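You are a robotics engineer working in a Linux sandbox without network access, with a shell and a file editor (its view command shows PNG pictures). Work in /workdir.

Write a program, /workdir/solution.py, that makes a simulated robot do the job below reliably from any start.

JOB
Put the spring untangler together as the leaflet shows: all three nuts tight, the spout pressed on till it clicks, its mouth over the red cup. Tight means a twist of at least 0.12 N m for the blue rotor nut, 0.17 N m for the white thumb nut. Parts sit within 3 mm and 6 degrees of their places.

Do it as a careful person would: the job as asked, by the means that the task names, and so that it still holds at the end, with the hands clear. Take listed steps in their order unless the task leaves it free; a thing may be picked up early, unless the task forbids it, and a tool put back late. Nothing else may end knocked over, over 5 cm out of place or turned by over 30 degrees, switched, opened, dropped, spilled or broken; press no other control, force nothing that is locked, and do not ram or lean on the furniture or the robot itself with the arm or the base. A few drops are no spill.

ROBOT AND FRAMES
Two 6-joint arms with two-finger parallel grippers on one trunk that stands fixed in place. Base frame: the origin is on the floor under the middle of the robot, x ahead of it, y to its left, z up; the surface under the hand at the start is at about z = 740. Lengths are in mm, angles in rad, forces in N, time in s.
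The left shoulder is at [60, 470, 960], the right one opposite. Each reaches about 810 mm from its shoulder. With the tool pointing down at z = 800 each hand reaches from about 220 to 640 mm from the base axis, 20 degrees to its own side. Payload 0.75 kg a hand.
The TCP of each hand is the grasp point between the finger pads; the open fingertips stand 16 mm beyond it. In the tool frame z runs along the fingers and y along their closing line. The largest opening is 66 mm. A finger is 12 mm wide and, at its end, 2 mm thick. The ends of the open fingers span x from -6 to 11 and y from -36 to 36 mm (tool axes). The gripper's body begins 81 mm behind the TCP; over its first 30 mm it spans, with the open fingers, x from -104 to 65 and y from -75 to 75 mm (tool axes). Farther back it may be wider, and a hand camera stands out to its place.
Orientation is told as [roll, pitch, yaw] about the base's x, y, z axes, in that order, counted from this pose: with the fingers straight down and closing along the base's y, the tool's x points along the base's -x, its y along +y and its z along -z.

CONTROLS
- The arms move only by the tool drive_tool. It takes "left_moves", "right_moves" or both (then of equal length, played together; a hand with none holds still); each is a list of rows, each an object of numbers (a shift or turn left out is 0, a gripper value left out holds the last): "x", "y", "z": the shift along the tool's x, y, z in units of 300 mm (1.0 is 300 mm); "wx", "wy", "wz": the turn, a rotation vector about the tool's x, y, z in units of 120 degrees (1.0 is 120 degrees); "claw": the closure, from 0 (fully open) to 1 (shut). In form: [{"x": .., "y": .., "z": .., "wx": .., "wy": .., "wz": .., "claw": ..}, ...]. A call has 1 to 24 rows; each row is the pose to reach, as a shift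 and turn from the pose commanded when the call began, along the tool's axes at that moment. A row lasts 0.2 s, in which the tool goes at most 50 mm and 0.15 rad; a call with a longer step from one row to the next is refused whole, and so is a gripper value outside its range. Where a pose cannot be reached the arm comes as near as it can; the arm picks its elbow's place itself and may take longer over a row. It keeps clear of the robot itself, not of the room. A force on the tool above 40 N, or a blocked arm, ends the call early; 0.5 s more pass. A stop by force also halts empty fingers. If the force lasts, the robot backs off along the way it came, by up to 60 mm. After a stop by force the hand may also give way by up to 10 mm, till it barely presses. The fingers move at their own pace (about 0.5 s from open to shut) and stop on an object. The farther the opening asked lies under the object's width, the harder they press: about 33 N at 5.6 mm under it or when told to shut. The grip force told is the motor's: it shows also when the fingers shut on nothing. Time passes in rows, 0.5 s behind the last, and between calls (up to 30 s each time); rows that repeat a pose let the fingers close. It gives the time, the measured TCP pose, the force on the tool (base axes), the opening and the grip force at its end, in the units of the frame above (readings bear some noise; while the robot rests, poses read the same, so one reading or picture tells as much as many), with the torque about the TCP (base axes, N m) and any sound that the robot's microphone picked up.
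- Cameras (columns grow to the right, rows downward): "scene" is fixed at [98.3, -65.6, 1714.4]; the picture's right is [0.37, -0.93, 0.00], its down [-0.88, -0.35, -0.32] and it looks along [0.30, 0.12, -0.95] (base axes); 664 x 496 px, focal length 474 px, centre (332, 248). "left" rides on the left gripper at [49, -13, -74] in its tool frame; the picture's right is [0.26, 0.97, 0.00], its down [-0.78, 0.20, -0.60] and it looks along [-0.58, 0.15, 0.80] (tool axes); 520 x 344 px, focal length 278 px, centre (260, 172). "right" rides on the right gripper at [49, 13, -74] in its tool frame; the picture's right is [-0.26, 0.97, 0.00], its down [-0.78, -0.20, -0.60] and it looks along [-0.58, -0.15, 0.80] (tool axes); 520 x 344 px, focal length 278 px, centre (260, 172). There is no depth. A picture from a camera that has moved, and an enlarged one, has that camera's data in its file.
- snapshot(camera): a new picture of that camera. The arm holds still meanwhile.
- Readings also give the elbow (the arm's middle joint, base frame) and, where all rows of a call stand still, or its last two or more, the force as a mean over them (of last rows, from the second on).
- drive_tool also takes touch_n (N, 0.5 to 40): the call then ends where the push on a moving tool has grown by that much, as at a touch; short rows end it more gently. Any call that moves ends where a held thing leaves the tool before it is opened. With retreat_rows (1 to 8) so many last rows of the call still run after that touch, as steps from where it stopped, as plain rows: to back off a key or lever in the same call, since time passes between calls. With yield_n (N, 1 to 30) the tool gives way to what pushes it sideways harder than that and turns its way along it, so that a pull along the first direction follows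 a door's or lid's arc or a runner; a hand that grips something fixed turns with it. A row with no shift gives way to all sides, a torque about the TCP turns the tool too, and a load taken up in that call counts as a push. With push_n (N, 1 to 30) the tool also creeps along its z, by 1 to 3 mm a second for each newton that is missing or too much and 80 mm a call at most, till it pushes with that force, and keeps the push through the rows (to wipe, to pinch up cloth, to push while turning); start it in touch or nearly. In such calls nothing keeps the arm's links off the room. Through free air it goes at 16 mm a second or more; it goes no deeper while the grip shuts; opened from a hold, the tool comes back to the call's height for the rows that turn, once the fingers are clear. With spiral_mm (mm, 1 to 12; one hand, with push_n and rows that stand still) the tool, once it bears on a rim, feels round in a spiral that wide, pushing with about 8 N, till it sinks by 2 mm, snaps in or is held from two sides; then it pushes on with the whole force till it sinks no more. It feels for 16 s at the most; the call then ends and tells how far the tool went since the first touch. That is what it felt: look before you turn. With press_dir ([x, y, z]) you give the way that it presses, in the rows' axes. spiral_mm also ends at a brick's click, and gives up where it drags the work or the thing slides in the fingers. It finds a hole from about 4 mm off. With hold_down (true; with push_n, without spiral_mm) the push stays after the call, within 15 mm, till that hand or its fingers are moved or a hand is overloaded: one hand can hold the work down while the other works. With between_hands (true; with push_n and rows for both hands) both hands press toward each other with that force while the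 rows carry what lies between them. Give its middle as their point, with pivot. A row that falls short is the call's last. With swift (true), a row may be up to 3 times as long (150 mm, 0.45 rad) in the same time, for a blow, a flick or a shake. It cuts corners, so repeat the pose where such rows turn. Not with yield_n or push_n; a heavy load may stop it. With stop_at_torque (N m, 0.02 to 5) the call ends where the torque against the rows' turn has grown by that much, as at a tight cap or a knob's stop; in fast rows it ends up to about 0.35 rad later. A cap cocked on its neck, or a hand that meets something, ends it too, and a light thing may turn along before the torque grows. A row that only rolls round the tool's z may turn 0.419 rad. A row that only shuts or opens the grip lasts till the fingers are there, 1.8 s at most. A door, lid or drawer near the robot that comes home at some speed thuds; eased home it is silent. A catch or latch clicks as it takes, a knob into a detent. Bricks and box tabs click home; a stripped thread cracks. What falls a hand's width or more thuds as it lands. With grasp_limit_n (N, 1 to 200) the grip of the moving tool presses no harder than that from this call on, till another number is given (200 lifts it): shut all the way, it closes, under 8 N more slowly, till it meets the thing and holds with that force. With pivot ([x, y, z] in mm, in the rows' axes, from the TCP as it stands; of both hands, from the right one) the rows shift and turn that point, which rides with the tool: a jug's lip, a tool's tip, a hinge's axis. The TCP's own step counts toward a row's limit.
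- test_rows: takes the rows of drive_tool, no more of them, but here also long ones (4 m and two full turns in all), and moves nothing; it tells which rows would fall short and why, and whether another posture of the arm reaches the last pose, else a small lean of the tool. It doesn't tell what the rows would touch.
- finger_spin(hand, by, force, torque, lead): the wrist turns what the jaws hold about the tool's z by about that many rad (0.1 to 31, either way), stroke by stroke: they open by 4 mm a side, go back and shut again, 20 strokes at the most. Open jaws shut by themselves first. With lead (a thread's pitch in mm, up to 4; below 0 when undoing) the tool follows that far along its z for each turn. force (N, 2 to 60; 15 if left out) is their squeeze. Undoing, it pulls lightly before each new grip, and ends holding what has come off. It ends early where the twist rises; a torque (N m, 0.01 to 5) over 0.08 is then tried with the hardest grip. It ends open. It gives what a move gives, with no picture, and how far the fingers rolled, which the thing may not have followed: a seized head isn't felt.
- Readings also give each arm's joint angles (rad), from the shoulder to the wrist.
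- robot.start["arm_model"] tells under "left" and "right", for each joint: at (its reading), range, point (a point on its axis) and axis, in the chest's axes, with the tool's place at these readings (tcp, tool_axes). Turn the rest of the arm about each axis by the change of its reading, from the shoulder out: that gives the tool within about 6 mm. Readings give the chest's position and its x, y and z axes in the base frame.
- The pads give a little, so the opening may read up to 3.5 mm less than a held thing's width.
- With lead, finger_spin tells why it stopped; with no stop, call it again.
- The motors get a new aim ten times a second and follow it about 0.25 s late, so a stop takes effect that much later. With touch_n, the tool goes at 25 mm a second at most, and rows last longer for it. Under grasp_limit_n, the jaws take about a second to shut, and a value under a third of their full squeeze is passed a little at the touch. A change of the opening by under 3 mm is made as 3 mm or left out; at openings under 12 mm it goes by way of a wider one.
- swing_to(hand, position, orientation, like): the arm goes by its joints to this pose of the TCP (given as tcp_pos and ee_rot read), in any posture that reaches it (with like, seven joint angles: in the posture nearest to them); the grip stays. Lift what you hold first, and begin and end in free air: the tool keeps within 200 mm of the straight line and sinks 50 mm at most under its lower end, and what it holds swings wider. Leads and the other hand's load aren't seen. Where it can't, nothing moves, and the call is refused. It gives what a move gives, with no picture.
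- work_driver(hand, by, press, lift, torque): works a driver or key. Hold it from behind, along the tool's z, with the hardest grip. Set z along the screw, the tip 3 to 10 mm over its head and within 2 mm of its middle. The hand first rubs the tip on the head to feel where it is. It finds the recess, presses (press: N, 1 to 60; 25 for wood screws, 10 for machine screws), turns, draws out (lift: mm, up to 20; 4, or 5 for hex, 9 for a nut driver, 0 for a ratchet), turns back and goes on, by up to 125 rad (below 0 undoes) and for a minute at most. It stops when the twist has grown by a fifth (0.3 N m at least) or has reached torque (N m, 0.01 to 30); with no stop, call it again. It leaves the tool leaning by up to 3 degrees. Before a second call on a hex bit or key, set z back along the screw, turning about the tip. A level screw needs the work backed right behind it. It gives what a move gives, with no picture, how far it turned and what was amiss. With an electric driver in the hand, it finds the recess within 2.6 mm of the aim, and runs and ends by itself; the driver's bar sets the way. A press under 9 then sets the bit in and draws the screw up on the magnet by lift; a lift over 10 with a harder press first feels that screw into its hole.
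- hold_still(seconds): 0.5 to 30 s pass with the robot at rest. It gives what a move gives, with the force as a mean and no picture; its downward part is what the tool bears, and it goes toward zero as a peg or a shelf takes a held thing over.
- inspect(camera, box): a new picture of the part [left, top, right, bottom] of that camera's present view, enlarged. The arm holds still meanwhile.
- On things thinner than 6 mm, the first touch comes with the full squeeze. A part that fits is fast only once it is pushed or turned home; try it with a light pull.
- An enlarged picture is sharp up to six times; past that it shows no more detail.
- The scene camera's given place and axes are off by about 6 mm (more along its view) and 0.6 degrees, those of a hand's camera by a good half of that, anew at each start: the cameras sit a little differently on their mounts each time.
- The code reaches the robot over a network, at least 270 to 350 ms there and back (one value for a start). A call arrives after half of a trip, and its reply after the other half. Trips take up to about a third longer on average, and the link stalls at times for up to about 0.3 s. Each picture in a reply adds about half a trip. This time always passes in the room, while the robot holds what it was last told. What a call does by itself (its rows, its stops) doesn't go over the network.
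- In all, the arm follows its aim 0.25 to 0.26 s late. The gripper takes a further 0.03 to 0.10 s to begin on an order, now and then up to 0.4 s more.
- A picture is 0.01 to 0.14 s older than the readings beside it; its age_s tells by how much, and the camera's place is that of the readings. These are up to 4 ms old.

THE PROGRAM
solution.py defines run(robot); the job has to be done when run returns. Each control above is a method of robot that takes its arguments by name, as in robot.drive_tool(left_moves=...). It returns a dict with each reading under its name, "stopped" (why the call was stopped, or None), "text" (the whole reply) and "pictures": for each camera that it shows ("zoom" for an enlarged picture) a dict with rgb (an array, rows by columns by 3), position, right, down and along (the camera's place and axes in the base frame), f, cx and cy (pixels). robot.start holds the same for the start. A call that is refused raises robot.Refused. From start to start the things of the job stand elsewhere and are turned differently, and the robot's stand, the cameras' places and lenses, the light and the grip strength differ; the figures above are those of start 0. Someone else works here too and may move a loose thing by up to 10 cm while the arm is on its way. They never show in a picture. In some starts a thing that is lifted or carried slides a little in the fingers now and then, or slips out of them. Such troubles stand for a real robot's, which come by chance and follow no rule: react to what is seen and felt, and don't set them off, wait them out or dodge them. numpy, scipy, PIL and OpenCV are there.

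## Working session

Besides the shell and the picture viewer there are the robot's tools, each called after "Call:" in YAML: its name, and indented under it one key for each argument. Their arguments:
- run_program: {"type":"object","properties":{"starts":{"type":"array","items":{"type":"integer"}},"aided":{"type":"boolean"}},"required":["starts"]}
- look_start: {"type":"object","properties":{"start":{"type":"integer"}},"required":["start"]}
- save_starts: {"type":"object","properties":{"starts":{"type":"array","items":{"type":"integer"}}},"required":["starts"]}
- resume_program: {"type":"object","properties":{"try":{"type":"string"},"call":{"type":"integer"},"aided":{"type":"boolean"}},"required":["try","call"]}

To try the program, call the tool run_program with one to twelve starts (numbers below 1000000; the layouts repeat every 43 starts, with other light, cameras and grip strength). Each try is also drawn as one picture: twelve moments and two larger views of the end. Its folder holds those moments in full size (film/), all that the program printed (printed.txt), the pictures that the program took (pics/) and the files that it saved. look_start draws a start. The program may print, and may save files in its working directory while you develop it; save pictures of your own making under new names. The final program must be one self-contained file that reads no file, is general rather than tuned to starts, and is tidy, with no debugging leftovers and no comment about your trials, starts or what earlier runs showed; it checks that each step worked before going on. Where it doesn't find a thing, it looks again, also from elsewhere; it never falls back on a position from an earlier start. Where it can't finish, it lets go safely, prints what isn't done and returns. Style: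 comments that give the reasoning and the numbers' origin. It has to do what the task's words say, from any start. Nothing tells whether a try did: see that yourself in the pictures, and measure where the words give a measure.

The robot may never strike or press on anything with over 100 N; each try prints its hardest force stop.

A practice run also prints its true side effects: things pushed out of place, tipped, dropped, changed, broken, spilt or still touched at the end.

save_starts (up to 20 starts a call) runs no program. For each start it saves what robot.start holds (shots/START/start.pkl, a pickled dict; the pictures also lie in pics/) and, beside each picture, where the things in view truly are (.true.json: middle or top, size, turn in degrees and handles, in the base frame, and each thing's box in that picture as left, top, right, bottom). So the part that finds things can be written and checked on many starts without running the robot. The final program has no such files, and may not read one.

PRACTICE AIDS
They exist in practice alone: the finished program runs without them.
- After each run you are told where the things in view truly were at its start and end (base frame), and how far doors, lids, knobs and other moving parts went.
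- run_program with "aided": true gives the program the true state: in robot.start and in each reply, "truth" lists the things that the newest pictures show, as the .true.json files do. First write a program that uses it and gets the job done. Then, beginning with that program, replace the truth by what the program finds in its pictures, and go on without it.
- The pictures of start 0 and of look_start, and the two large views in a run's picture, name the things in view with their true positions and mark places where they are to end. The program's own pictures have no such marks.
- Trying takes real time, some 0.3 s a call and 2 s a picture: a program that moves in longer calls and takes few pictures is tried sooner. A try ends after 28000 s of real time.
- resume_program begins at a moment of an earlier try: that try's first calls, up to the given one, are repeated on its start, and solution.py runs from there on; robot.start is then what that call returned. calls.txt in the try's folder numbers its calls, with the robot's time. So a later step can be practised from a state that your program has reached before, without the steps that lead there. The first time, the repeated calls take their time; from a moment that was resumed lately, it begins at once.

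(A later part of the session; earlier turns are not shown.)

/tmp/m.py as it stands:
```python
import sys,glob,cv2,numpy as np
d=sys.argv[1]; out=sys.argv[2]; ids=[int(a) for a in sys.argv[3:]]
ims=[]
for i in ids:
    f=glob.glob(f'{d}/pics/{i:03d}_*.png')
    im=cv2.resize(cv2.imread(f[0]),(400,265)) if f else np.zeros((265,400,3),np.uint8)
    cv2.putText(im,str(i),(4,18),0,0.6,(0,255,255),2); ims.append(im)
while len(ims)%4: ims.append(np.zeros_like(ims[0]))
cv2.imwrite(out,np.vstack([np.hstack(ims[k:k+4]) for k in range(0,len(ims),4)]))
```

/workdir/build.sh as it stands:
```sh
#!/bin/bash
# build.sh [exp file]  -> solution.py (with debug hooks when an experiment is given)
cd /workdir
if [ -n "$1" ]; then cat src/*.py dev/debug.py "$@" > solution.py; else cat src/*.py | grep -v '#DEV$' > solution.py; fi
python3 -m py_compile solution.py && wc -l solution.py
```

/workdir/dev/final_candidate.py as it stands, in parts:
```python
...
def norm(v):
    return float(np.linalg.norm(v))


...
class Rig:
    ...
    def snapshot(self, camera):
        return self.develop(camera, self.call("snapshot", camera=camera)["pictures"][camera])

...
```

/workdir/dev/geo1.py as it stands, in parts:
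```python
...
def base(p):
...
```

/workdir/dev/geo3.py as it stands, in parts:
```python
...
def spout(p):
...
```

View /tmp/a.png

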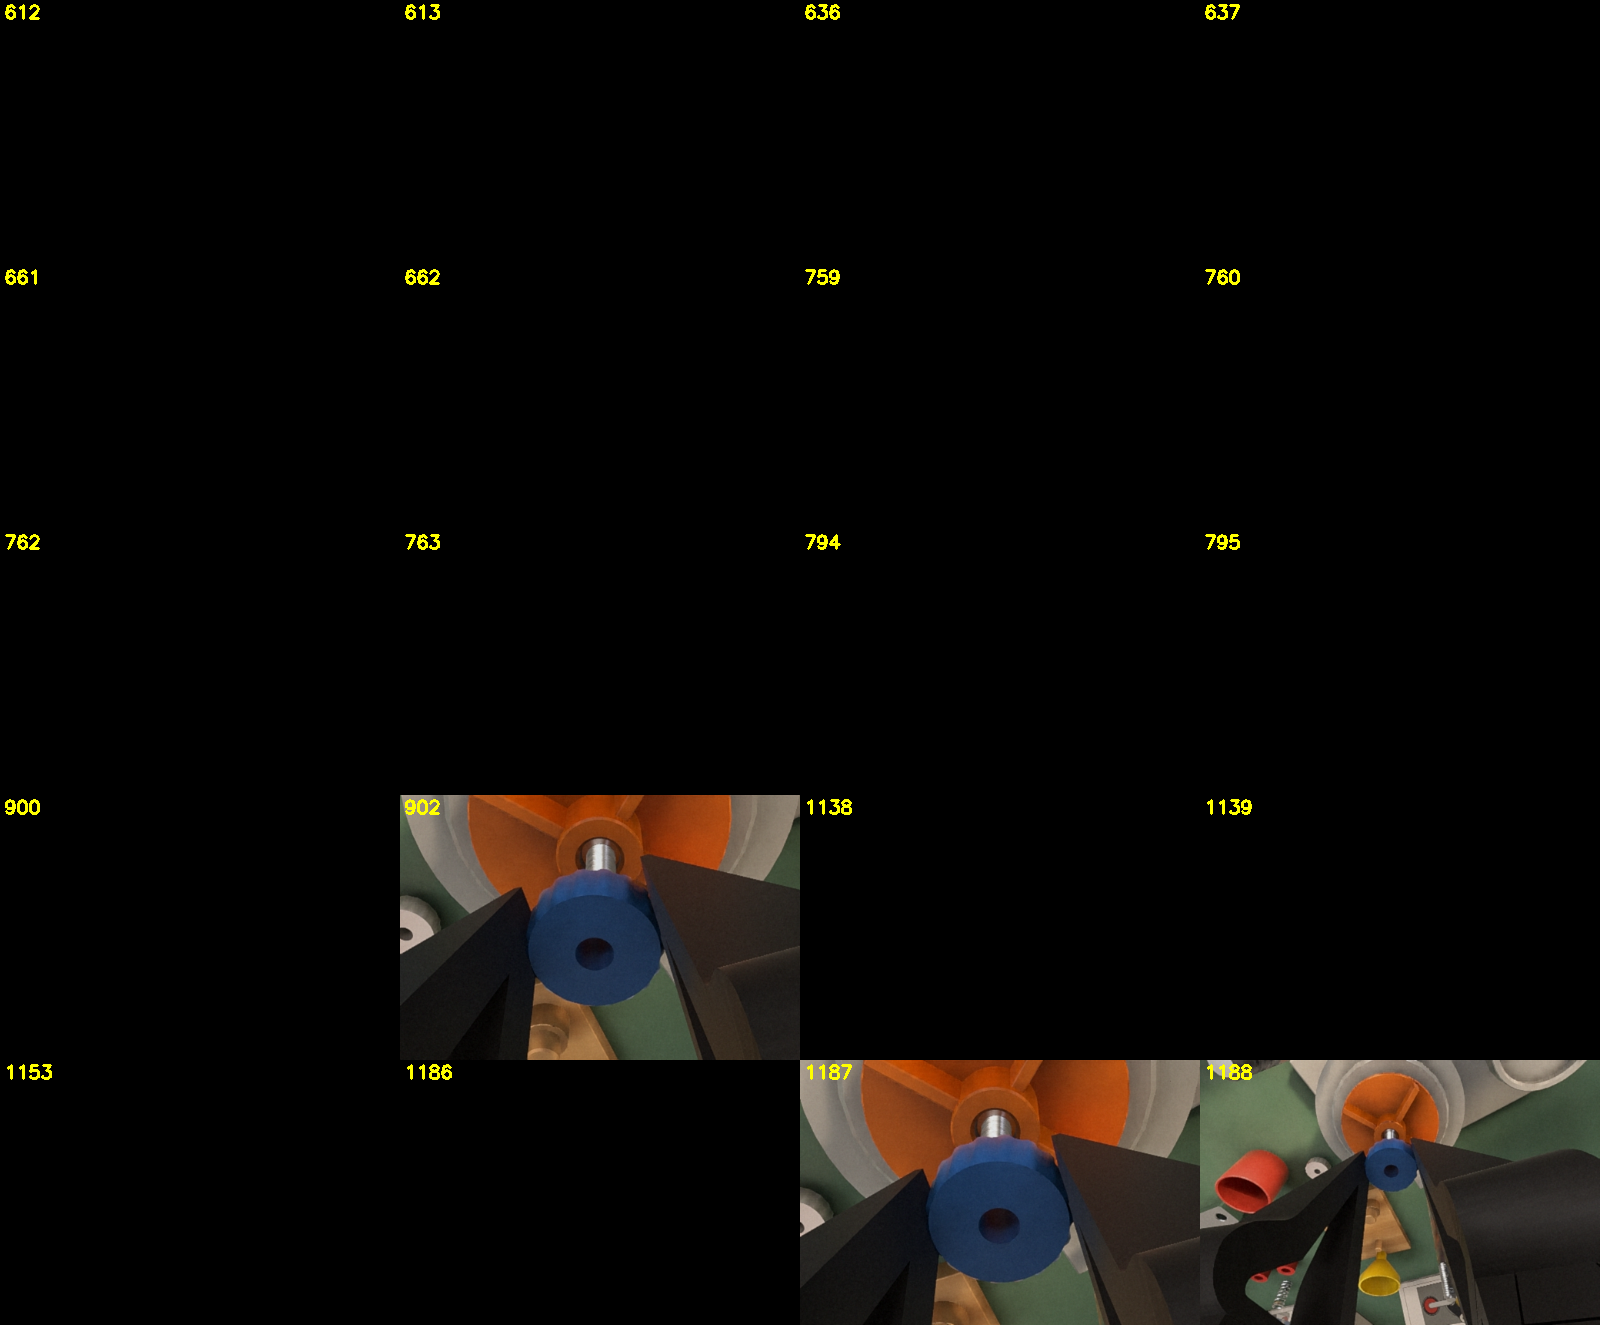

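```bash
cd /workdir && ls runs/058_start325/pics/*.png | xargs -n1 basename | sort -n | awk -F_ '$1>400 && $1<1260' | tr '\n' ' ' | sed 's/.png//g'; cat runs/058_start325/pics/902_zoom.json
```

```text
406_zoom 411_zoom 412_zoom 414_scene 417_scene 418_right 419_zoom 423_zoom 429_zoom 432_zoom 433_zoom 435_zoom 436_right 466_zoom 467_zoom 468_right 512_zoom 513_right 553_zoom 554_right 598_zoom 599_zoom 600_zoom 601_zoom 602_zoom 603_zoom 604_zoom 605_zoom 607_right 608_zoom 610_zoom 611_right 653_zoom 654_right 677_zoom 678_right 703_zoom 704_right 752_scene 754_scene 755_zoom 764_zoom 766_zoom 767_zoom 768_zoom 769_zoom 770_zoom 771_zoom 772_zoom 773_zoom 774_zoom 776_scene 779_scene 780_right 781_zoom 784_zoom 799_zoom 802_zoom 803_zoom 805_zoom 806_right 838_zoom 839_right 876_zoom 877_right 902_zoom 903_right 934_zoom 935_zoom 936_zoom 937_zoom 938_zoom 939_zoom 940_zoom 941_zoom 943_zoom 944_zoom 946_zoom 947_zoom 948_right 985_zoom 986_right 1030_zoom 1031_right 1067_zoom 1068_right 1110_scene 1112_scene 1113_zoom 1120_zoom 1122_zoom 1123_zoom 1124_zoom 1125_zoom 1126_zoom 1127_zoom 1128_zoom 1129_zoom 1130_zoom 1132_scene 1135_scene 1136_right 1137_zoom 1140_zoom 1148_zoom 1149_scene 1151_scene 1152_zoom 1161_zoom 1163_scene 1166_scene 1167_right 1168_zoom 1173_zoom 1182_zoom 1184_zoom 1185_zoom 1187_zoom 1188_right 1202_zoom 1236_zoom 1237_zoom 1238_zoom 1241_zoom 1242_zoom 1243_zoom 1252_right {"position": [290.6, -58.1, 936.2], "right": [0.2861, 0.9581, -0.0041], "down": [0.6743, -0.1982, 0.7114], "along": [0.6808, -0.2063, -0.7028], "f": 718.9, "cx": 279.4, "cy": 261.2, "age_s": 0.031}
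```

```bash
cd /workdir && python3 /tmp/m.py runs/058_start325 /tmp/a.png 429 432 433 435 436 466 467 468 512 553 607 610 653 805 838 947 1187 1202 1236 1237
```

```text
(no output)
```

View /tmp/a.png

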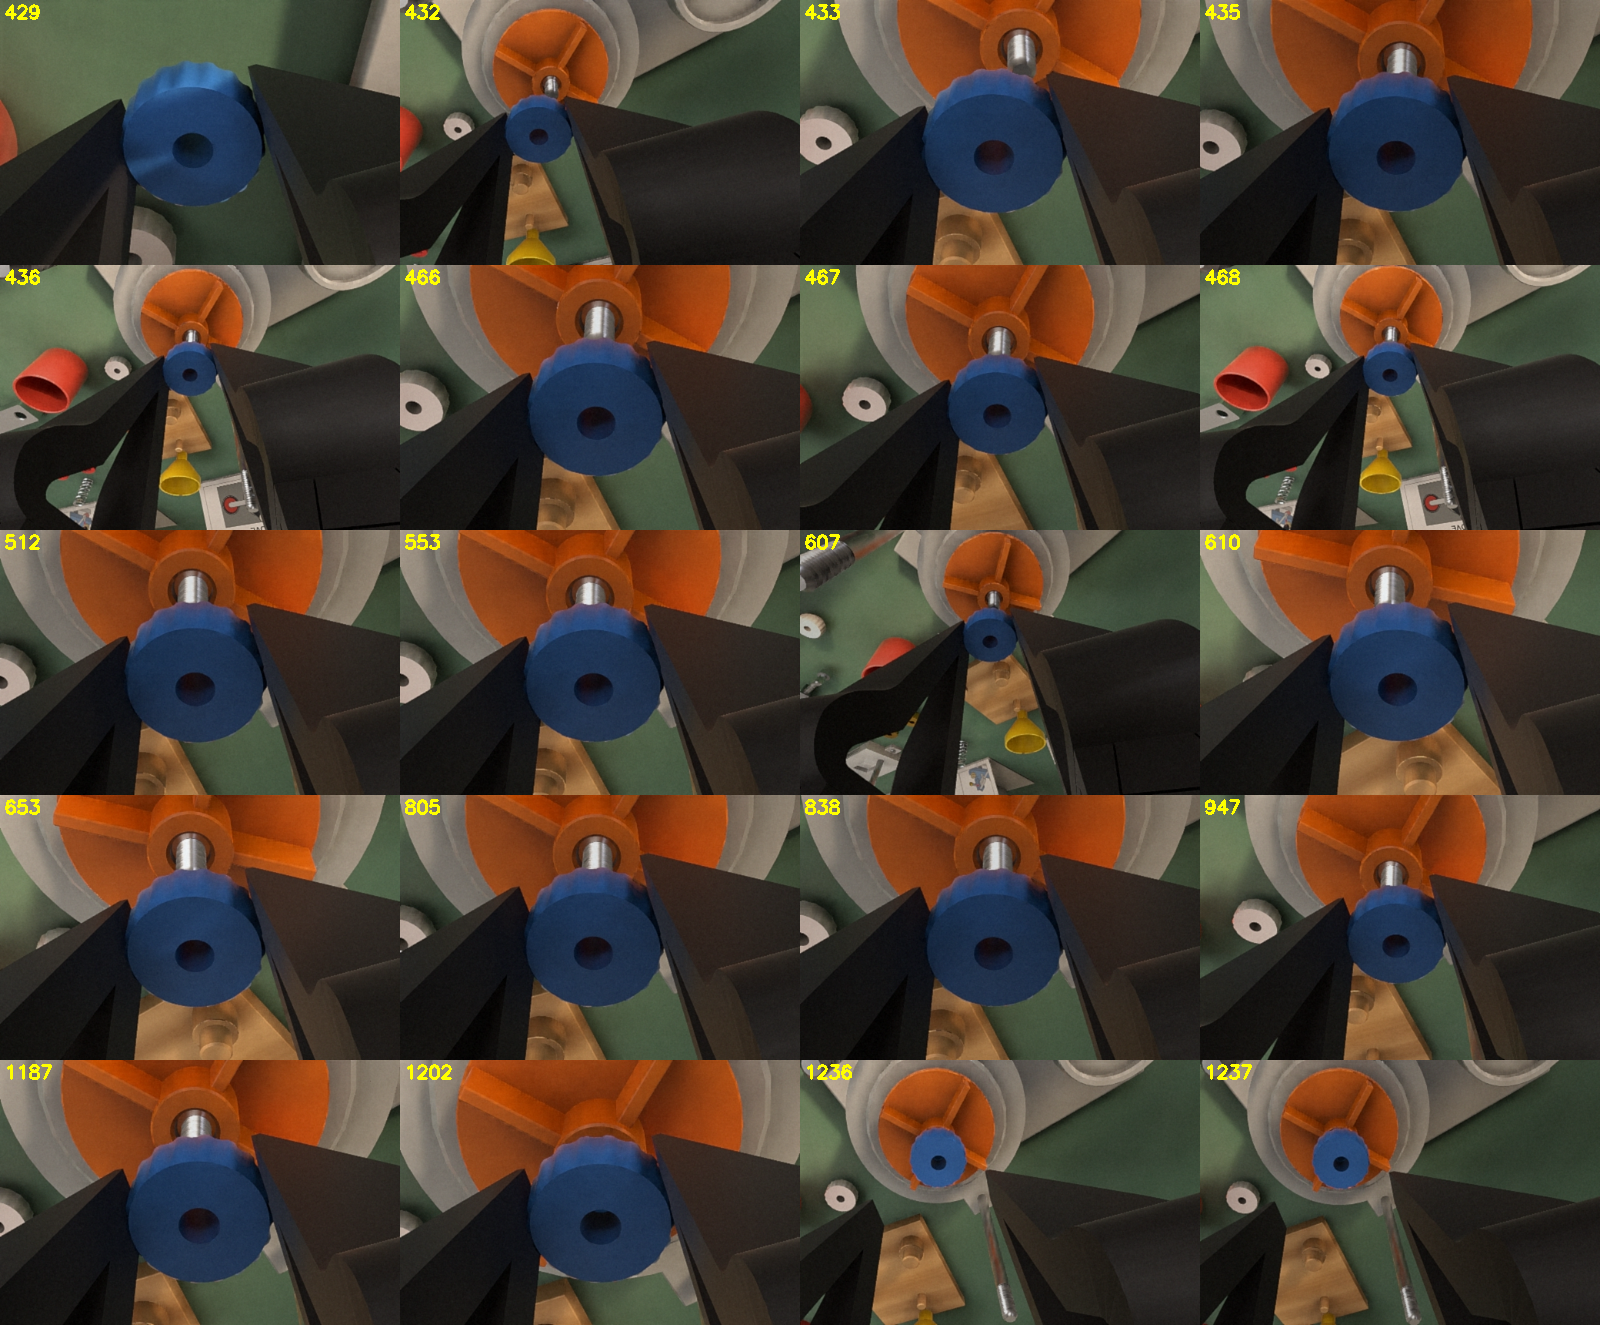

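```bash
cd /workdir && cat > /tmp/ends.py <<'E'
import numpy as np
# true end poses from the run's reply: base(x,y,yaw), drum, lid(+yaw), cup, funnel, nut, nut, spout(+yaw)
R={325:[(344,-47,99),(348,-81),(349,-81,99),(334,10),(351,-98),(400,-72),(298,-89),(340,-25,99)],
326:[(461,143,-47),(437,168),(438,167,-47),(500,101),(426,180),(476,203),(400,133),(476,127,-46)],
327:[(429,188,110),(441,157),(440,156,110),(410,243),(446,139),(489,174),(391,139),(421,209,109)],
328:[(406,103,-65),(391,134),(392,134,-64),(432,51),(384,150),(438,156),(344,111),(416,83,-64)],
329:[(438,110,-72),(427,143),(428,142,-72),(457,56),(422,159),(378,126),(477,159),(445,89,-72)],
330:[(364,-99,-163),(397,-89),(397,-90,-163),(310,-116),(415,-84),(412,-139),(382,-40),(343,-106,-163)],
331:[(447,143,-68),(434,175),(435,174,-68),(468,90),(429,191),(483,194),(386,155),(455,122,-69)],
332:[(419,94,-57),(401,122),(400,122,-57),(450,46),(390,138),(356,94),(444,151),(430,75,-58)],
333:[(358,109,168),(390,102),(391,101,168),(301,121),(409,97),(402,152),(380,51),(337,114,167)],
334:[(407,103,-81),(402,137),(402,136,-81),(417,46),(399,154),(453,145),(350,128),(411,81,-81)],
335:[(408,97,-78),(401,130),(402,130,-78),(421,41),(398,148),(452,141),(350,120),(412,75,-81)],
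336:[(352,132,-76),(344,165),(345,165,-76),(367,75),(340,182),(394,177),(293,152),(359,110,-75)]}
for s,v in R.items():
    x,y,a=v[0]; c,n=np.cos(np.radians(a)),np.sin(np.radians(a))
    loc=lambda p:np.array([(p[0]-x)*c+(p[1]-y)*n+34,-(p[0]-x)*n+(p[1]-y)*c])
    want=[(0,0),(0,0),(92,0),(-18,0),(0,52),(0,52),(56,0)]
    e=[np.linalg.norm(np.array([loc(p)[0],abs(loc(p)[1])])-w) for p,w in zip(v[1:],want)]
    print(s,np.round(e,1),'lid/spout yaw',v[2][2]-a,v[7][2]-a)
E
python3 /tmp/ends.py; ./build.sh dev/full.py; cat dev/cfg.py; sed -n 1,200p dev/debug.py
```

```text
325 [1.4 0.5 1.  1.2 0.8 0.3 0.6] lid/spout yaw 0 0
326 [0.8 0.9 0.7 1.1 0.4 0.6 0.1] lid/spout yaw 0 1
327 [1.  0.6 1.  0.8 0.5 1.1 0.6] lid/spout yaw 0 -1
328 [0.7 0.4 1.6 0.1 0.8 1.  0.7] lid/spout yaw 1 1
329 [0.8 0.6 1.6 0.5 0.3 0.6 0.2] lid/spout yaw 0 0
330 [0.5 1.1 1.5 1.3 0.4 1.  0.6] lid/spout yaw 0 0
331 [0.5 0.9 1.1 1.5 0.5 0.1 0.6] lid/spout yaw 0 -1
332 [0.7 0.7 0.9 0.8 0.9 0.2 1.1] lid/spout yaw 0 -1
333 [1.3 1.  0.3 1.2 0.8 0.5 0.7] lid/spout yaw 0 -1
334 [0.5 0.7 1.  0.4 0.3 0.6 0.6] lid/spout yaw 0 0
335 [0.3 1.1 1.2 0.8 0.2 0.6 0.7] lid/spout yaw 0 -3
336 [0.2 1.2 1.2 0.7 0.6 0.5 1.8] lid/spout yaw 0 1
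3171 solution.py
dict()


# ============================================================ development only
import pickle, time, os, sys, traceback
np.set_printoptions(suppress=True, linewidth=200, precision=2)
NAMES = {'untangler base': 'base', 'orange rotor': 'rotor', 'clear drum': 'drum', 'black drum lid': 'lid', 'red catch cup': 'cup',
         'yellow funnel': 'funnel', 'blue rotor nut': 'blue nut', 'white thumb nut': 'white nut', 'grey outlet spout': 'spout', 'peg board': 'board'}
DBG = dict(n=0, truth=[], fits=0, t=0, trace=open('trace.txt', 'w'), t0=time.time(), rec=[])
def tilt_of(T): return np.arccos(np.clip(T[2, 2], -1, 1))
def tr(*a): print('[%d]' % DBG['n'], *a, file=DBG['trace'], flush=True)
def log(*a):
    tr('#', *a); line = '[%d t%.0f] ' % (DBG['n'], DBG['t']) + ' '.join(map(str, a)); open('log.txt', 'a').write(line + '\n')
    if str(a[0]).startswith(('END', 'Traceback')): print(line, flush=True)
_call = Rig.call
def call(self, name, **k):
    r = _call(self, name, **k); DBG['n'] += 1; DBG['t'] = r.get('t', DBG['t'])
    if r.get('truth'): DBG['truth'] = r['truth']
    if DBG.get('deaf'): self.clicked = False
    if DBG.get('raw'): open('raw.txt', 'a').write('[%d] %s\n%s\n' % (DBG['n'], [k for k in r if not k.startswith(('left', 'right'))], r['text']))
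    for h, a in self.arms.items():
        if h + '_moves' in k or k.get('hand') == h:
            T = a.tool(); tr(name[:5], h[0], len(k.get(h + '_moves', [])), T[:3, 3].round(1), 'F', a.force, 'M', a.torque, 'o', a.opening, r.get(h + '_finger_force'),
                             {x: y for x, y in k.items() if 'moves' not in x} or '', r['stopped'] or '')
    head = r['text'].split('\nt:')[0] if not r['text'].startswith('t:') else ''
    extra = [l for l in r['text'].split('\n') if not l.startswith(('t:', 'left', 'right', 'chest', 'truth', 'taken')) and 'times;' not in l and l.strip()]
    if extra and name not in ('snapshot', 'inspect'): tr('   TEXT', ' | '.join(extra)[:600])
    return r
Rig.call = call
_fit = fit
def fit(pictures, body, prior, cov, others=(), **k):
    t0 = time.time(); f = _fit(pictures, body, prior, cov, others, **k); p = pictures[0]
    name = next((n for n, s in SHAPES.items() if s is body[0][0]), 'fingers')
    if DBG.get('quiet'): return f
    g = gap(prior, f.T); DBG['fits'] += 1
    tr('   fit', name, p.camera, 'f%d' % p.f, 'e%.2f p%.2f a%.2f n%d' % (f.edges, f.paint, f.all_round, f.count), g[:3], g[3:] / DEG, f.T[:3, 3], '%.1fs' % (time.time() - t0))
    im = p.rgb.copy()
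    for u in Sight(p, body, f.T, others).uv.round().astype(int): im[u[1], u[0]] = (255, 0, 255)
    os.makedirs('fits', exist_ok=True); cv2.imwrite('fits/%04d_%s.jpg' % (DBG['n'], name.replace(' ', '')), im[..., ::-1], [1, 92])
    if DBG.get('keep') and name not in ('fingers',):
        import copy; q = copy.copy(p); q.cache = {}; nm = {id(s): n for n, s in SHAPES.items()}
        q = dict(q.__dict__); q['blinds'] = [(nm.get(id(s), p.opening), A) for s, A in p.blinds]
        DBG['rec'].append((DBG['n'], name, q, [(nm[id(s)], A) for s, A in body], f.T, prior, cov, [(nm[id(s)], A) for s, A in others]))
    return f
def true_pose(t):
    name = NAMES[t['name']]; R = rz(t['yaw'] * DEG)
    if name == 'base': return pose(np.array([*t['centre'][:2], 740]) - R @ [34, 0, 0], R)
    return pose((*t['centre'][:2], t['foot_top_z'][0]), R)
def show_truth(job, *names):
    ts = [t for t in DBG['truth'] if t['name'] in NAMES]; b = [t for t in ts if NAMES[t['name']] == 'base']
    for t in ts:
        if NAMES[t['name']] in names and b: log('   TRUE', NAMES[t['name']], apply(inv(true_pose(b[0])), t['centre']).round(1), 'tilt', t['tilt'], 'z', np.array(t['foot_top_z']) - 740, 'yaw', t['yaw'] - b[0]['yaw'])
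def stub_survey(job):
    for arm in job.arms.values(): arm.follow(np.linspace(arm.q, arm.joints(PARKED[arm.hand]), 8)[1:])
    p = job.rig.snapshot('scene'); truth = [t for t in DBG['truth'] if t['name'] in NAMES]; job.clutter.carve(p)
    job.base.T = true_pose([t for t in truth if NAMES[t['name']] == 'base'][0]); B0 = job.base.T
    z = job.rig.close_up('scene', apply(B0, skin('base')[::50]), 20)
    f = fit([z], alone('base'), B0, seen_from(z.told, B0, 6, .6) + spread(1, 1)); job.clutter.explain(apply(B0, skin('base')))
    wide = job.calibrate([(z, inv(z.pose) @ f.T, f.information)]); job.rig.place(p); job.clutter = Clutter()
    for w in [p] + wide: job.clutter.carve(w); w.cache.clear()
    E = job.base.T @ inv(B0)
    for t in truth:
        if NAMES[t['name']] in ('base', 'spout'): continue
        part = next(q for q in job.parts + [job.board] if q.name == NAMES[t['name']] and q.T is None); part.T = levelled(part.name, E @ true_pose(t))
    for q, T in job.things(): job.clutter.explain(apply(T, skin(q.name)))
def draw_map(job, name):
    im = np.zeros((620, 1120, 3), np.uint8); P = job.room().points; P = P[np.argsort(P[:, 2])]
    u, v = (520 - P[:, 1]).astype(int).clip(0, 1117), (760 - P[:, 0]).astype(int).clip(0, 617)
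    c = cv2.applyColorMap(((P[:, 2] - 740).clip(0, 255)).astype(np.uint8)[:, None], cv2.COLORMAP_TURBO)[:, 0]
    for a, b in product((0, 1, 2), repeat=2): im[v + a, u + b] = c
    E = job.clutter.xy[abs(job.clutter.inland()) < 2.6]; im[(760 - E[:, 0]).astype(int).clip(0, 617), (520 - E[:, 1]).astype(int).clip(0, 1117)] = 255
    cv2.imwrite(name, im)
def finish():
    if DBG['rec']: pickle.dump(DBG['rec'], open('fits.pkl', 'wb'))
class _P(pickle.Pickler):
    def persistent_id(self, o):
        if o is DBG.get('robot'): return ('robot',)
        if isinstance(o, type) and globals().get(o.__name__) is o and o.__module__ == Job.__module__: return ('g', o.__name__)
        if isinstance(o, Shape): return next((('shape', n) for n, s in SHAPES.items() if s is o), None)
        if isinstance(o, Hold): return next((('hold', n, i) for n, hs in HOLDS.items() for i, h in enumerate(hs) if h is o), None)
class _U(pickle.Unpickler):
    def persistent_load(self, k):
        return DBG['robot'] if k[0] == 'robot' else globals()[k[1]] if k[0] == 'g' else SHAPES[k[1]] if k[0] == 'shape' else HOLDS[k[1]][min(k[2], len(HOLDS[k[1]]) - 1)]
def checkpoint(job):
    DBG['robot'] = job.rig.robot
    for p in list(job.rig.lenses.values()) + list(getattr(job, 'views', [])): p.cache.clear()
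    _P(open('state_%d.pkl' % DBG['n'], 'wb')).dump(job)
def restore(robot, run, n):
    DBG['robot'] = robot; DBG['n'] = n
    job = _U(open('/workdir/runs/%s/state_%d.pkl' % (run, n), 'rb')).load(); job.__dict__.setdefault('shunned', []); job.__dict__.setdefault('failed_grips', []); [p.__dict__.setdefault('missed', False) for p in job.parts]; return job
DBG['homes'] = []
_home, _play = Arm.home_in, Arm.play
def play(self, aims, *a, **k):
    q, aim = self.q.copy(), self.aim.copy(); r = _play(self, aims, *a, **k)
    if DBG.get('homing') is not None: DBG['homing'].append((q, aim, self.aim.copy(), self.q.copy()))
    return r
def home_in(self, T, *a, **k):
    DBG['homing'] = []; ok = _home(self, T, *a, **k)
    DBG['homes'].append((DBG['n'], self.hand, self.joints(T, self.q), ok, a, k, DBG['homing'])); tr('   home', ok, len(DBG['homing'])); DBG['homing'] = None
    pickle.dump(DBG['homes'], open('homes.pkl', 'wb')); return ok
Arm.play, Arm.home_in = play, home_in
DBG['moves'] = []
_follow = Arm.follow
def follow(self, path, *a, **k):
    q0, aim0 = self.q.copy(), self.aim.copy(); r = _follow(self, path, *a, **k)
    DBG['moves'].append((DBG['n'], self.hand, q0, aim0, np.array(path), self.aim.copy(), self.q.copy(), r['stopped'], sys._getframe(1).f_code.co_name, sys._getframe(3).f_code.co_name))
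    pickle.dump(DBG['moves'], open('moves.pkl', 'wb')); return r
Arm.follow = follow
```

Call:
run_program:
  starts: [325]
  aided: true

```text
start 325: the program ran to its end; ended at 1972 s after 1143 calls; force stops 0; side effects: none; picture: runs/059_start325/film.png
truly, at the start (base frame, mm): untangler base middle [499.0, -6.0, 823.0], turned 118.0 degrees; orange rotor middle [331.0, 79.0, 748.0], turned -85.0 degrees; clear drum middle [516.0, 177.0, 775.0], turned -64.0 degrees; black drum lid middle [373.0, 174.0, 751.0], turned -91.0 degrees; red catch cup middle [370.0, -241.0, 764.0], turned 12.0 degrees; yellow funnel middle [553.0, -183.0, 778.0], turned 22.0 degrees; blue rotor nut middle [328.0, -175.0, 747.0], turned 44.0 degrees; white thumb nut middle [308.0, 1.0, 747.0], turned 83.0 degrees; white thumb nut middle [286.0, -276.0, 747.0], turned -92.0 degrees; grey outlet spout middle [299.0, -106.0, 749.0], turned 114.0 degrees; steel lever middle [330.0, -393.0, 754.0], turned -180.0 degrees; ram bar middle [400.0, -390.0, 747.0], turned -90.0 degrees; brass thumb nut middle [463.0, -333.0, 747.0], turned -90.0 degrees; brass thumb nut middle [463.0, -393.0, 747.0], turned -90.0 degrees; red spacer middle [523.0, -335.0, 750.0], turned -90.0 degrees; peg board middle [496.0, -184.0, 759.0], turned -92.0 degrees
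truly, at the end (base frame, mm): untangler base middle [365.0, 117.0, 823.0], turned 131.0 degrees; clear drum middle [388.0, 92.0, 847.0], turned -82.0 degrees; black drum lid middle [387.0, 92.0, 893.0], turned 131.0 degrees; red catch cup middle [328.0, 160.0, 836.0], turned 127.0 degrees; yellow funnel middle [399.0, 79.0, 913.0], turned 62.0 degrees; white thumb nut middle [348.0, 58.0, 897.0], turned 29.0 degrees; white thumb nut middle [427.0, 125.0, 897.0], turned 77.0 degrees; grey outlet spout middle [350.0, 134.0, 907.0], turned 131.0 degrees; steel lever middle [330.0, -393.0, 754.0], turned -180.0 degrees; black ball knob middle [330.0, -540.0, 753.0], turned -90.0 degrees; ram bar middle [400.0, -390.0, 747.0], turned -90.0 degrees; brass die middle [400.0, -540.0, 751.0], turned -90.0 degrees; brass thumb nut middle [463.0, -393.0, 747.0], turned -90.0 degrees; brass thumb nut middle [463.0, -333.0, 747.0], turned -90.0 degrees; red spacer middle [523.0, -390.0, 750.0], turned -90.0 degrees; red spacer middle [523.0, -335.0, 750.0], turned -90.0 degrees
[1143 t1972] END at step 14 of 14
```

```bash
cd /workdir && sed -n 385,440p runs/058_start325/calls.txt | tr '\n' ';' ; cat > solution.py <<'E'
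import numpy as np
def run(robot):
    print(robot.start["text"][:900])
    for cam in ("right", "scene"):
        r = robot.snapshot(camera=cam)
        for t in r["truth"]:
            if any(k in t["name"] for k in ("blue rotor", "untangler", "orange")): print(cam, t)
E
```

```text
385 638.0 s inspect;386 639.8 s drive_tool;387 641.7 s drive_tool;388 642.7 s drive_tool;389 643.1 s inspect;390 645.6 s drive_tool;391 646.9 s drive_tool;392 648.4 s drive_tool;393 650.3 s drive_tool;394 652.3 s drive_tool;395 652.7 s inspect;396 659.1 s drive_tool;397 661.0 s drive_tool;398 661.5 s inspect;399 662.2 s inspect;400 664.4 s drive_tool;401 664.7 s inspect;402 665.3 s snapshot;403 666.8 s drive_tool;404 667.8 s drive_tool;405 669.0 s drive_tool;406 670.2 s drive_tool;407 671.3 s drive_tool;408 672.5 s drive_tool;409 673.8 s drive_tool;410 675.1 s drive_tool;411 676.7 s drive_tool;412 677.8 s drive_tool;413 678.9 s drive_tool;414 679.9 s drive_tool;415 681.0 s drive_tool;416 682.1 s drive_tool;417 683.2 s drive_tool;418 684.3 s drive_tool;419 685.4 s drive_tool;420 686.5 s drive_tool;421 687.6 s drive_tool;422 688.9 s drive_tool;423 690.1 s drive_tool;424 691.4 s drive_tool;425 692.6 s drive_tool;426 694.1 s drive_tool;427 695.4 s drive_tool;428 696.7 s drive_tool;429 698.0 s drive_tool;430 699.6 s drive_tool;431 700.0 s inspect;432 700.7 s inspect;433 701.4 s snapshot;434 702.7 s drive_tool;435 703.9 s drive_tool;436 705.0 s drive_tool;437 706.0 s drive_tool;438 707.1 s drive_tool;439 708.2 s drive_tool;440 709.3 s drive_tool;
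```

Call:
resume_program:
  try: "058_start325"
  call: 430
  aided: true

```text
start 325: the program ran to its end; ended at 701 s after 2 calls; force stops 0; side effects: unt rotor nut is still touched; picture: runs/060_start325/film.png
truly, at the start (base frame, mm): untangler base middle [499.0, -6.0, 823.0], turned 118.0 degrees; orange rotor middle [331.0, 79.0, 748.0], turned -85.0 degrees; clear drum middle [516.0, 177.0, 775.0], turned -64.0 degrees; black drum lid middle [373.0, 174.0, 751.0], turned -91.0 degrees; red catch cup middle [370.0, -241.0, 764.0], turned 12.0 degrees; yellow funnel middle [553.0, -183.0, 778.0], turned 22.0 degrees; blue rotor nut middle [328.0, -175.0, 747.0], turned 44.0 degrees; white thumb nut middle [308.0, 1.0, 747.0], turned 83.0 degrees; white thumb nut middle [286.0, -276.0, 747.0], turned -92.0 degrees; grey outlet spout middle [299.0, -106.0, 749.0], turned 114.0 degrees; steel lever middle [330.0, -393.0, 754.0], turned -180.0 degrees; ram bar middle [400.0, -390.0, 747.0], turned -90.0 degrees; brass thumb nut middle [463.0, -333.0, 747.0], turned -90.0 degrees; brass thumb nut middle [463.0, -393.0, 747.0], turned -90.0 degrees; red spacer middle [523.0, -335.0, 750.0], turned -90.0 degrees; peg board middle [496.0, -184.0, 759.0], turned -92.0 degrees
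truly, at the end (base frame, mm): untangler base middle [343.0, -44.0, 823.0], turned 99.0 degrees; orange rotor middle [348.0, -78.0, 829.0], turned 128.0 degrees; clear drum middle [516.0, 177.0, 775.0], turned -64.0 degrees; black drum lid middle [373.0, 174.0, 751.0], turned -91.0 degrees; red catch cup middle [370.0, -241.0, 764.0], turned 12.0 degrees; yellow funnel middle [553.0, -183.0, 778.0], turned 22.0 degrees; blue rotor nut middle [352.0, -79.0, 860.0], turned -8.0 degrees; white thumb nut middle [389.0, -182.0, 747.0], turned -67.0 degrees; white thumb nut middle [286.0, -276.0, 747.0], turned -92.0 degrees; grey outlet spout middle [284.0, 177.0, 749.0], turned -74.0 degrees; peg board middle [496.0, -184.0, 759.0], turned -92.0 degrees; brass thumb nut middle [463.0, -333.0, 747.0], turned -90.0 degrees; red spacer middle [523.0, -335.0, 750.0], turned -90.0 degrees; ram bar middle [400.0, -390.0, 747.0], turned -90.0 degrees; steel lever middle [330.0, -393.0, 754.0], turned -180.0 degrees; brass thumb nut middle [463.0, -393.0, 747.0], turned -90.0 degrees
t: 699.6
left_tcp_pos: [241.0, 399.4, 1102.0]
left_ee_rot: [-0.021, 0.019, -0.067]
left_contact_force: [-0.2, 0.4, -0.2]
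left_ft_torque: [-0.02, 0.01, 0.04]
left_opening: 28.6
left_finger_force: 0.1
left_joint angles: [0.347, -0.524, 0.0, 1.92, 0.026, 1.759, 0.284]
left_elbow: [-33.0, 504.0, 1250.0]
right_tcp_pos: [354.8, -75.8, 872.3]
right_ee_rot: [-0.05, -0.136, -0.026]
right_contact_force: [4.7, 5.9, -2.5]
right_ft_torque: [-0.07, 0.08, -0.01]
right_opening: 21.9
right_finger_force: 33.1
right_joint angles: [0.986, 0.552, 0.0, 1.408, -0.155, 1.155, 1.077]
right_elbow: [174.9, -296.1, 1183.9]
right joints allow a turn about the tool's z of: [1.92, -4.014]
chest position: [0.0, -0.1, 959.9]
chest axes: [[1.0, 0.0, 0.0], [0.0, 1.0, 0.0], [0.0, 0.0, 1.0]]
right {'name': 'untangler base', 'centre': [343.0, -44.0, 823.0], 'size': [184.0, 124.0, 166.0], 'yaw': 99.0, 'tilt': 0, 'foot_top_z': [740.0, 906.0]}
right {'name': 'orange rotor', 'centre': [348.0, -78.0, 829.0], 'size': [58.0, 56.0, 16.0], 'yaw': 128.0, 'tilt': 0, 'foot_top_z': [821.0, 837.0]}
right {'name': 'blue rotor nut', 'centre': [352.0, -79.0, 860.0], 'size': [24.0, 23.0, 14.0], 'yaw': -8.0, 'tilt': 4, 'foot_top_z': [852.0, 868.0]}
scene {'name': 'untangler base', 'centre': [343.0, -44.0, 823.0], 'size': [184.0, 124.0, 166.0], 'yaw': 99.0, 'tilt': 0, 'foot_top_z': [740.0, 906.0]}
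scene {'name': 'orange rotor', 'centre': [348.0, -78.0, 829.0], 'size': [58.0, 56.0, 16.0], 'yaw': 128.0, 'tilt': 0, 'foot_top_z': [821.0, 837.0]}
scene {'name': 'blue rotor nut', 'centre': [352.0, -79.0, 860.0], 'size': [24.0, 23.0, 14.0], 'yaw': -8.0, 'tilt': 4, 'foot_top_z': [852.0, 868.0]}
```

Call:
resume_program:
  try: "058_start325"
  call: 429
  aided: true

```text
start 325: the program ran to its end; ended at 699 s after 2 calls; force stops 0; side effects: unt rotor nut is still touched; picture: runs/061_start325/film.png
truly, at the start (base frame, mm): untangler base middle [499.0, -6.0, 823.0], turned 118.0 degrees; orange rotor middle [331.0, 79.0, 748.0], turned -85.0 degrees; clear drum middle [516.0, 177.0, 775.0], turned -64.0 degrees; black drum lid middle [373.0, 174.0, 751.0], turned -91.0 degrees; red catch cup middle [370.0, -241.0, 764.0], turned 12.0 degrees; yellow funnel middle [553.0, -183.0, 778.0], turned 22.0 degrees; blue rotor nut middle [328.0, -175.0, 747.0], turned 44.0 degrees; white thumb nut middle [308.0, 1.0, 747.0], turned 83.0 degrees; white thumb nut middle [286.0, -276.0, 747.0], turned -92.0 degrees; grey outlet spout middle [299.0, -106.0, 749.0], turned 114.0 degrees; steel lever middle [330.0, -393.0, 754.0], turned -180.0 degrees; ram bar middle [400.0, -390.0, 747.0], turned -90.0 degrees; brass thumb nut middle [463.0, -333.0, 747.0], turned -90.0 degrees; brass thumb nut middle [463.0, -393.0, 747.0], turned -90.0 degrees; red spacer middle [523.0, -335.0, 750.0], turned -90.0 degrees; peg board middle [496.0, -184.0, 759.0], turned -92.0 degrees
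truly, at the end (base frame, mm): untangler base middle [343.0, -44.0, 823.0], turned 99.0 degrees; orange rotor middle [348.0, -78.0, 829.0], turned 128.0 degrees; clear drum middle [516.0, 177.0, 775.0], turned -64.0 degrees; black drum lid middle [373.0, 174.0, 751.0], turned -91.0 degrees; red catch cup middle [370.0, -241.0, 764.0], turned 12.0 degrees; yellow funnel middle [553.0, -183.0, 778.0], turned 22.0 degrees; blue rotor nut middle [354.0, -79.0, 857.0], turned -8.0 degrees; white thumb nut middle [389.0, -182.0, 747.0], turned -67.0 degrees; white thumb nut middle [286.0, -276.0, 747.0], turned -92.0 degrees; grey outlet spout middle [284.0, 177.0, 749.0], turned -74.0 degrees; peg board middle [496.0, -184.0, 759.0], turned -92.0 degrees; brass thumb nut middle [463.0, -333.0, 747.0], turned -90.0 degrees; red spacer middle [523.0, -335.0, 750.0], turned -90.0 degrees; ram bar middle [400.0, -390.0, 747.0], turned -90.0 degrees; steel lever middle [330.0, -393.0, 754.0], turned -180.0 degrees; brass thumb nut middle [463.0, -393.0, 747.0], turned -90.0 degrees
t: 698.0
left_tcp_pos: [241.0, 399.4, 1102.0]
left_ee_rot: [-0.021, 0.019, -0.067]
left_contact_force: [-0.2, 0.4, -0.2]
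left_ft_torque: [-0.02, 0.01, 0.04]
left_opening: 28.6
left_finger_force: 0.1
left_joint angles: [0.347, -0.524, 0.0, 1.92, 0.026, 1.759, 0.284]
left_elbow: [-33.0, 504.0, 1250.0]
right_tcp_pos: [356.2, -76.0, 869.5]
right_ee_rot: [-0.054, -0.141, -0.023]
right_contact_force: [-4.8, -8.4, 10.0]
right_ft_torque: [0.23, 0.07, 0.02]
right_opening: 21.9
right_finger_force: 33.1
right_joint angles: [0.986, 0.559, 0.0, 1.408, -0.162, 1.15, 1.077]
right_elbow: [175.9, -295.1, 1182.9]
right joints allow a turn about the tool's z of: [1.92, -4.014]
chest position: [-0.1, -0.1, 959.9]
chest axes: [[1.0, 0.0, 0.0002], [0.0, 1.0, 0.0], [-0.0002, 0.0, 1.0]]
right {'name': 'untangler base', 'centre': [343.0, -44.0, 823.0], 'size': [184.0, 124.0, 166.0], 'yaw': 99.0, 'tilt': 0, 'foot_top_z': [740.0, 906.0]}
right {'name': 'orange rotor', 'centre': [348.0, -78.0, 829.0], 'size': [58.0, 56.0, 16.0], 'yaw': 128.0, 'tilt': 0, 'foot_top_z': [821.0, 837.0]}
right {'name': 'blue rotor nut', 'centre': [354.0, -80.0, 857.0], 'size': [24.0, 23.0, 14.0], 'yaw': -8.0, 'tilt': 4, 'foot_top_z': [849.0, 865.0]}
scene {'name': 'untangler base', 'centre': [343.0, -44.0, 823.0], 'size': [184.0, 124.0, 166.0], 'yaw': 99.0, 'tilt': 0, 'foot_top_z': [740.0, 906.0]}
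scene {'name': 'orange rotor', 'centre': [348.0, -78.0, 829.0], 'size': [58.0, 56.0, 16.0], 'yaw': 128.0, 'tilt': 0, 'foot_top_z': [821.0, 837.0]}
scene {'name': 'blue rotor nut', 'centre': [354.0, -79.0, 857.0], 'size': [24.0, 23.0, 14.0], 'yaw': -8.0, 'tilt': 4, 'foot_top_z': [849.0, 865.0]}
```

Call:
resume_program:
  try: "058_start325"
  call: 411
  aided: true

```text
start 325: the program ran to its end; ended at 678 s after 2 calls; force stops 0; side effects: unt rotor nut is still touched; picture: runs/062_start325/film.png
truly, at the start (base frame, mm): untangler base middle [499.0, -6.0, 823.0], turned 118.0 degrees; orange rotor middle [331.0, 79.0, 748.0], turned -85.0 degrees; clear drum middle [516.0, 177.0, 775.0], turned -64.0 degrees; black drum lid middle [373.0, 174.0, 751.0], turned -91.0 degrees; red catch cup middle [370.0, -241.0, 764.0], turned 12.0 degrees; yellow funnel middle [553.0, -183.0, 778.0], turned 22.0 degrees; blue rotor nut middle [328.0, -175.0, 747.0], turned 44.0 degrees; white thumb nut middle [308.0, 1.0, 747.0], turned 83.0 degrees; white thumb nut middle [286.0, -276.0, 747.0], turned -92.0 degrees; grey outlet spout middle [299.0, -106.0, 749.0], turned 114.0 degrees; steel lever middle [330.0, -393.0, 754.0], turned -180.0 degrees; ram bar middle [400.0, -390.0, 747.0], turned -90.0 degrees; brass thumb nut middle [463.0, -333.0, 747.0], turned -90.0 degrees; brass thumb nut middle [463.0, -393.0, 747.0], turned -90.0 degrees; red spacer middle [523.0, -335.0, 750.0], turned -90.0 degrees; peg board middle [496.0, -184.0, 759.0], turned -92.0 degrees
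truly, at the end (base frame, mm): untangler base middle [343.0, -44.0, 823.0], turned 99.0 degrees; orange rotor middle [348.0, -78.0, 829.0], turned 128.0 degrees; clear drum middle [516.0, 177.0, 775.0], turned -64.0 degrees; black drum lid middle [373.0, 174.0, 751.0], turned -91.0 degrees; red catch cup middle [370.0, -241.0, 764.0], turned 12.0 degrees; yellow funnel middle [553.0, -183.0, 778.0], turned 22.0 degrees; blue rotor nut middle [354.0, -77.0, 860.0], turned -8.0 degrees; white thumb nut middle [389.0, -182.0, 747.0], turned -67.0 degrees; white thumb nut middle [286.0, -276.0, 747.0], turned -92.0 degrees; grey outlet spout middle [284.0, 177.0, 749.0], turned -74.0 degrees; peg board middle [496.0, -184.0, 759.0], turned -92.0 degrees; brass thumb nut middle [463.0, -333.0, 747.0], turned -90.0 degrees; red spacer middle [523.0, -335.0, 750.0], turned -90.0 degrees; ram bar middle [400.0, -390.0, 747.0], turned -90.0 degrees; steel lever middle [330.0, -393.0, 754.0], turned -180.0 degrees; brass thumb nut middle [463.0, -393.0, 747.0], turned -90.0 degrees
t: 676.7
left_tcp_pos: [241.0, 399.4, 1102.0]
left_ee_rot: [-0.021, 0.019, -0.067]
left_contact_force: [-0.2, 0.4, -0.2]
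left_ft_torque: [-0.02, 0.01, 0.04]
left_opening: 28.6
left_finger_force: 0.1
left_joint angles: [0.347, -0.524, 0.0, 1.92, 0.026, 1.759, 0.284]
left_elbow: [-33.0, 504.0, 1250.0]
right_tcp_pos: [356.0, -74.3, 871.8]
right_ee_rot: [-0.054, -0.14, -0.025]
right_contact_force: [6.8, 9.6, -1.6]
right_ft_torque: [-0.17, 0.16, -0.04]
right_opening: 21.9
right_finger_force: 33.1
right_joint angles: [0.988, 0.56, 0.0, 1.396, -0.159, 1.161, 1.077]
right_elbow: [175.9, -295.1, 1182.9]
right joints allow a turn about the tool's z of: [1.92, -4.014]
chest position: [0.0, -0.1, 959.9]
chest axes: [[1.0, 0.0, 0.0], [0.0, 1.0, 0.0], [0.0, 0.0, 1.0]]
right {'name': 'untangler base', 'centre': [343.0, -44.0, 823.0], 'size': [184.0, 124.0, 166.0], 'yaw': 99.0, 'tilt': 0, 'foot_top_z': [740.0, 906.0]}
right {'name': 'orange rotor', 'centre': [348.0, -78.0, 829.0], 'size': [58.0, 56.0, 16.0], 'yaw': 128.0, 'tilt': 0, 'foot_top_z': [821.0, 837.0]}
right {'name': 'blue rotor nut', 'centre': [354.0, -77.0, 860.0], 'size': [24.0, 23.0, 14.0], 'yaw': -8.0, 'tilt': 4, 'foot_top_z': [852.0, 868.0]}
scene {'name': 'untangler base', 'centre': [343.0, -44.0, 823.0], 'size': [184.0, 124.0, 166.0], 'yaw': 99.0, 'tilt': 0, 'foot_top_z': [740.0, 906.0]}
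scene {'name': 'orange rotor', 'centre': [348.0, -78.0, 829.0], 'size': [58.0, 56.0, 16.0], 'yaw': 128.0, 'tilt': 0, 'foot_top_z': [821.0, 837.0]}
scene {'name': 'blue rotor nut', 'centre': [354.0, -77.0, 860.0], 'size': [24.0, 23.0, 14.0], 'yaw': -8.0, 'tilt': 4, 'foot_top_z': [852.0, 868.0]}
```

Call:
save_starts:
  starts: [325]

```text
shots/325: start.pkl, pics/000_scene.true.json, pics/000_right.true.json, pics/000_left.true.json
```

```bash
cd /workdir && cp dev/final_candidate.py solution.py && ls runs/058_start325/pics/*.png | xargs -n1 basename | sort -n | awk -F_ '$1<440' | tr '\n' ' ' | sed 's/.png//g'; cat runs/058_start325/pics/436_right.json; cat runs/058_start325/pics/435_zoom.json
```

```text
000_left 000_right 000_scene 004_zoom 005_zoom 006_zoom 007_zoom 008_zoom 009_zoom 010_zoom 012_zoom 013_zoom 014_zoom 015_zoom 016_zoom 017_zoom 018_scene 019_zoom 025_left 026_zoom 030_left 031_zoom 035_left 036_zoom 040_left 041_zoom 045_left 046_zoom 052_left 053_zoom 057_left 058_zoom 062_left 063_zoom 071_right 072_zoom 077_right 078_zoom 082_right 083_zoom 087_right 088_zoom 092_right 093_zoom 097_right 098_zoom 103_right 104_zoom 108_right 109_zoom 110_scene 112_zoom 113_zoom 114_zoom 116_zoom 117_zoom 118_zoom 119_zoom 120_zoom 121_zoom 123_zoom 124_zoom 125_zoom 126_zoom 127_zoom 128_zoom 129_zoom 130_zoom 132_zoom 133_zoom 134_zoom 135_zoom 136_zoom 137_zoom 138_zoom 139_zoom 140_zoom 141_zoom 142_zoom 143_zoom 144_zoom 145_zoom 147_zoom 148_zoom 149_zoom 150_zoom 151_zoom 152_zoom 153_zoom 154_zoom 155_zoom 156_zoom 157_zoom 158_zoom 159_zoom 160_zoom 162_zoom 163_zoom 164_zoom 165_zoom 166_zoom 167_zoom 168_zoom 169_zoom 170_zoom 171_zoom 172_zoom 173_zoom 174_zoom 177_scene 180_scene 181_left 182_zoom 186_zoom 196_zoom 197_scene 200_scene 201_zoom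 208_zoom 211_scene 215_scene 216_right 217_zoom 220_zoom 225_zoom 226_scene 228_scene 229_zoom 236_zoom 239_scene 242_scene 243_right 244_zoom 247_zoom 258_zoom 259_scene 262_scene 263_zoom 270_zoom 272_scene 276_scene 277_left 278_zoom 282_zoom 288_zoom 289_scene 292_scene 293_zoom 302_zoom 304_scene 307_scene 308_right 309_zoom 310_zoom 313_zoom 318_right 319_right 320_right 321_right 322_right 330_zoom 331_zoom 333_scene 337_scene 338_right 339_zoom 340_zoom 343_right 347_right 348_right 350_right 351_right 353_right 354_right 357_right 358_right 359_right 365_zoom 366_zoom 368_scene 371_scene 372_right 373_zoom 376_zoom 381_zoom 384_zoom 385_zoom 387_zoom 388_zoom 406_zoom 411_zoom 412_zoom 414_scene 417_scene 418_right 419_zoom 423_zoom 429_zoom 432_zoom 433_zoom 435_zoom 436_right {"position": [295.0, -58.2, 938.0], "right": [0.2826, 0.9592, -0.0098], "down": [0.6832, -0.1941, 0.704], "along": [0.6734, -0.2055, -0.7102], "f": 278.0, "cx": 260.0, "cy": 172.0, "age_s": 0.039}{"position": [295.0, -58.3, 937.9], "right": [0.2826, 0.9592, -0.0102], "down": [0.6834, -0.1939, 0.7038], "along": [0.6731, -0.2058, -0.7103], "f": 708.5, "cx": 288.0, "cy": 279.1, "age_s": 0.039}
```

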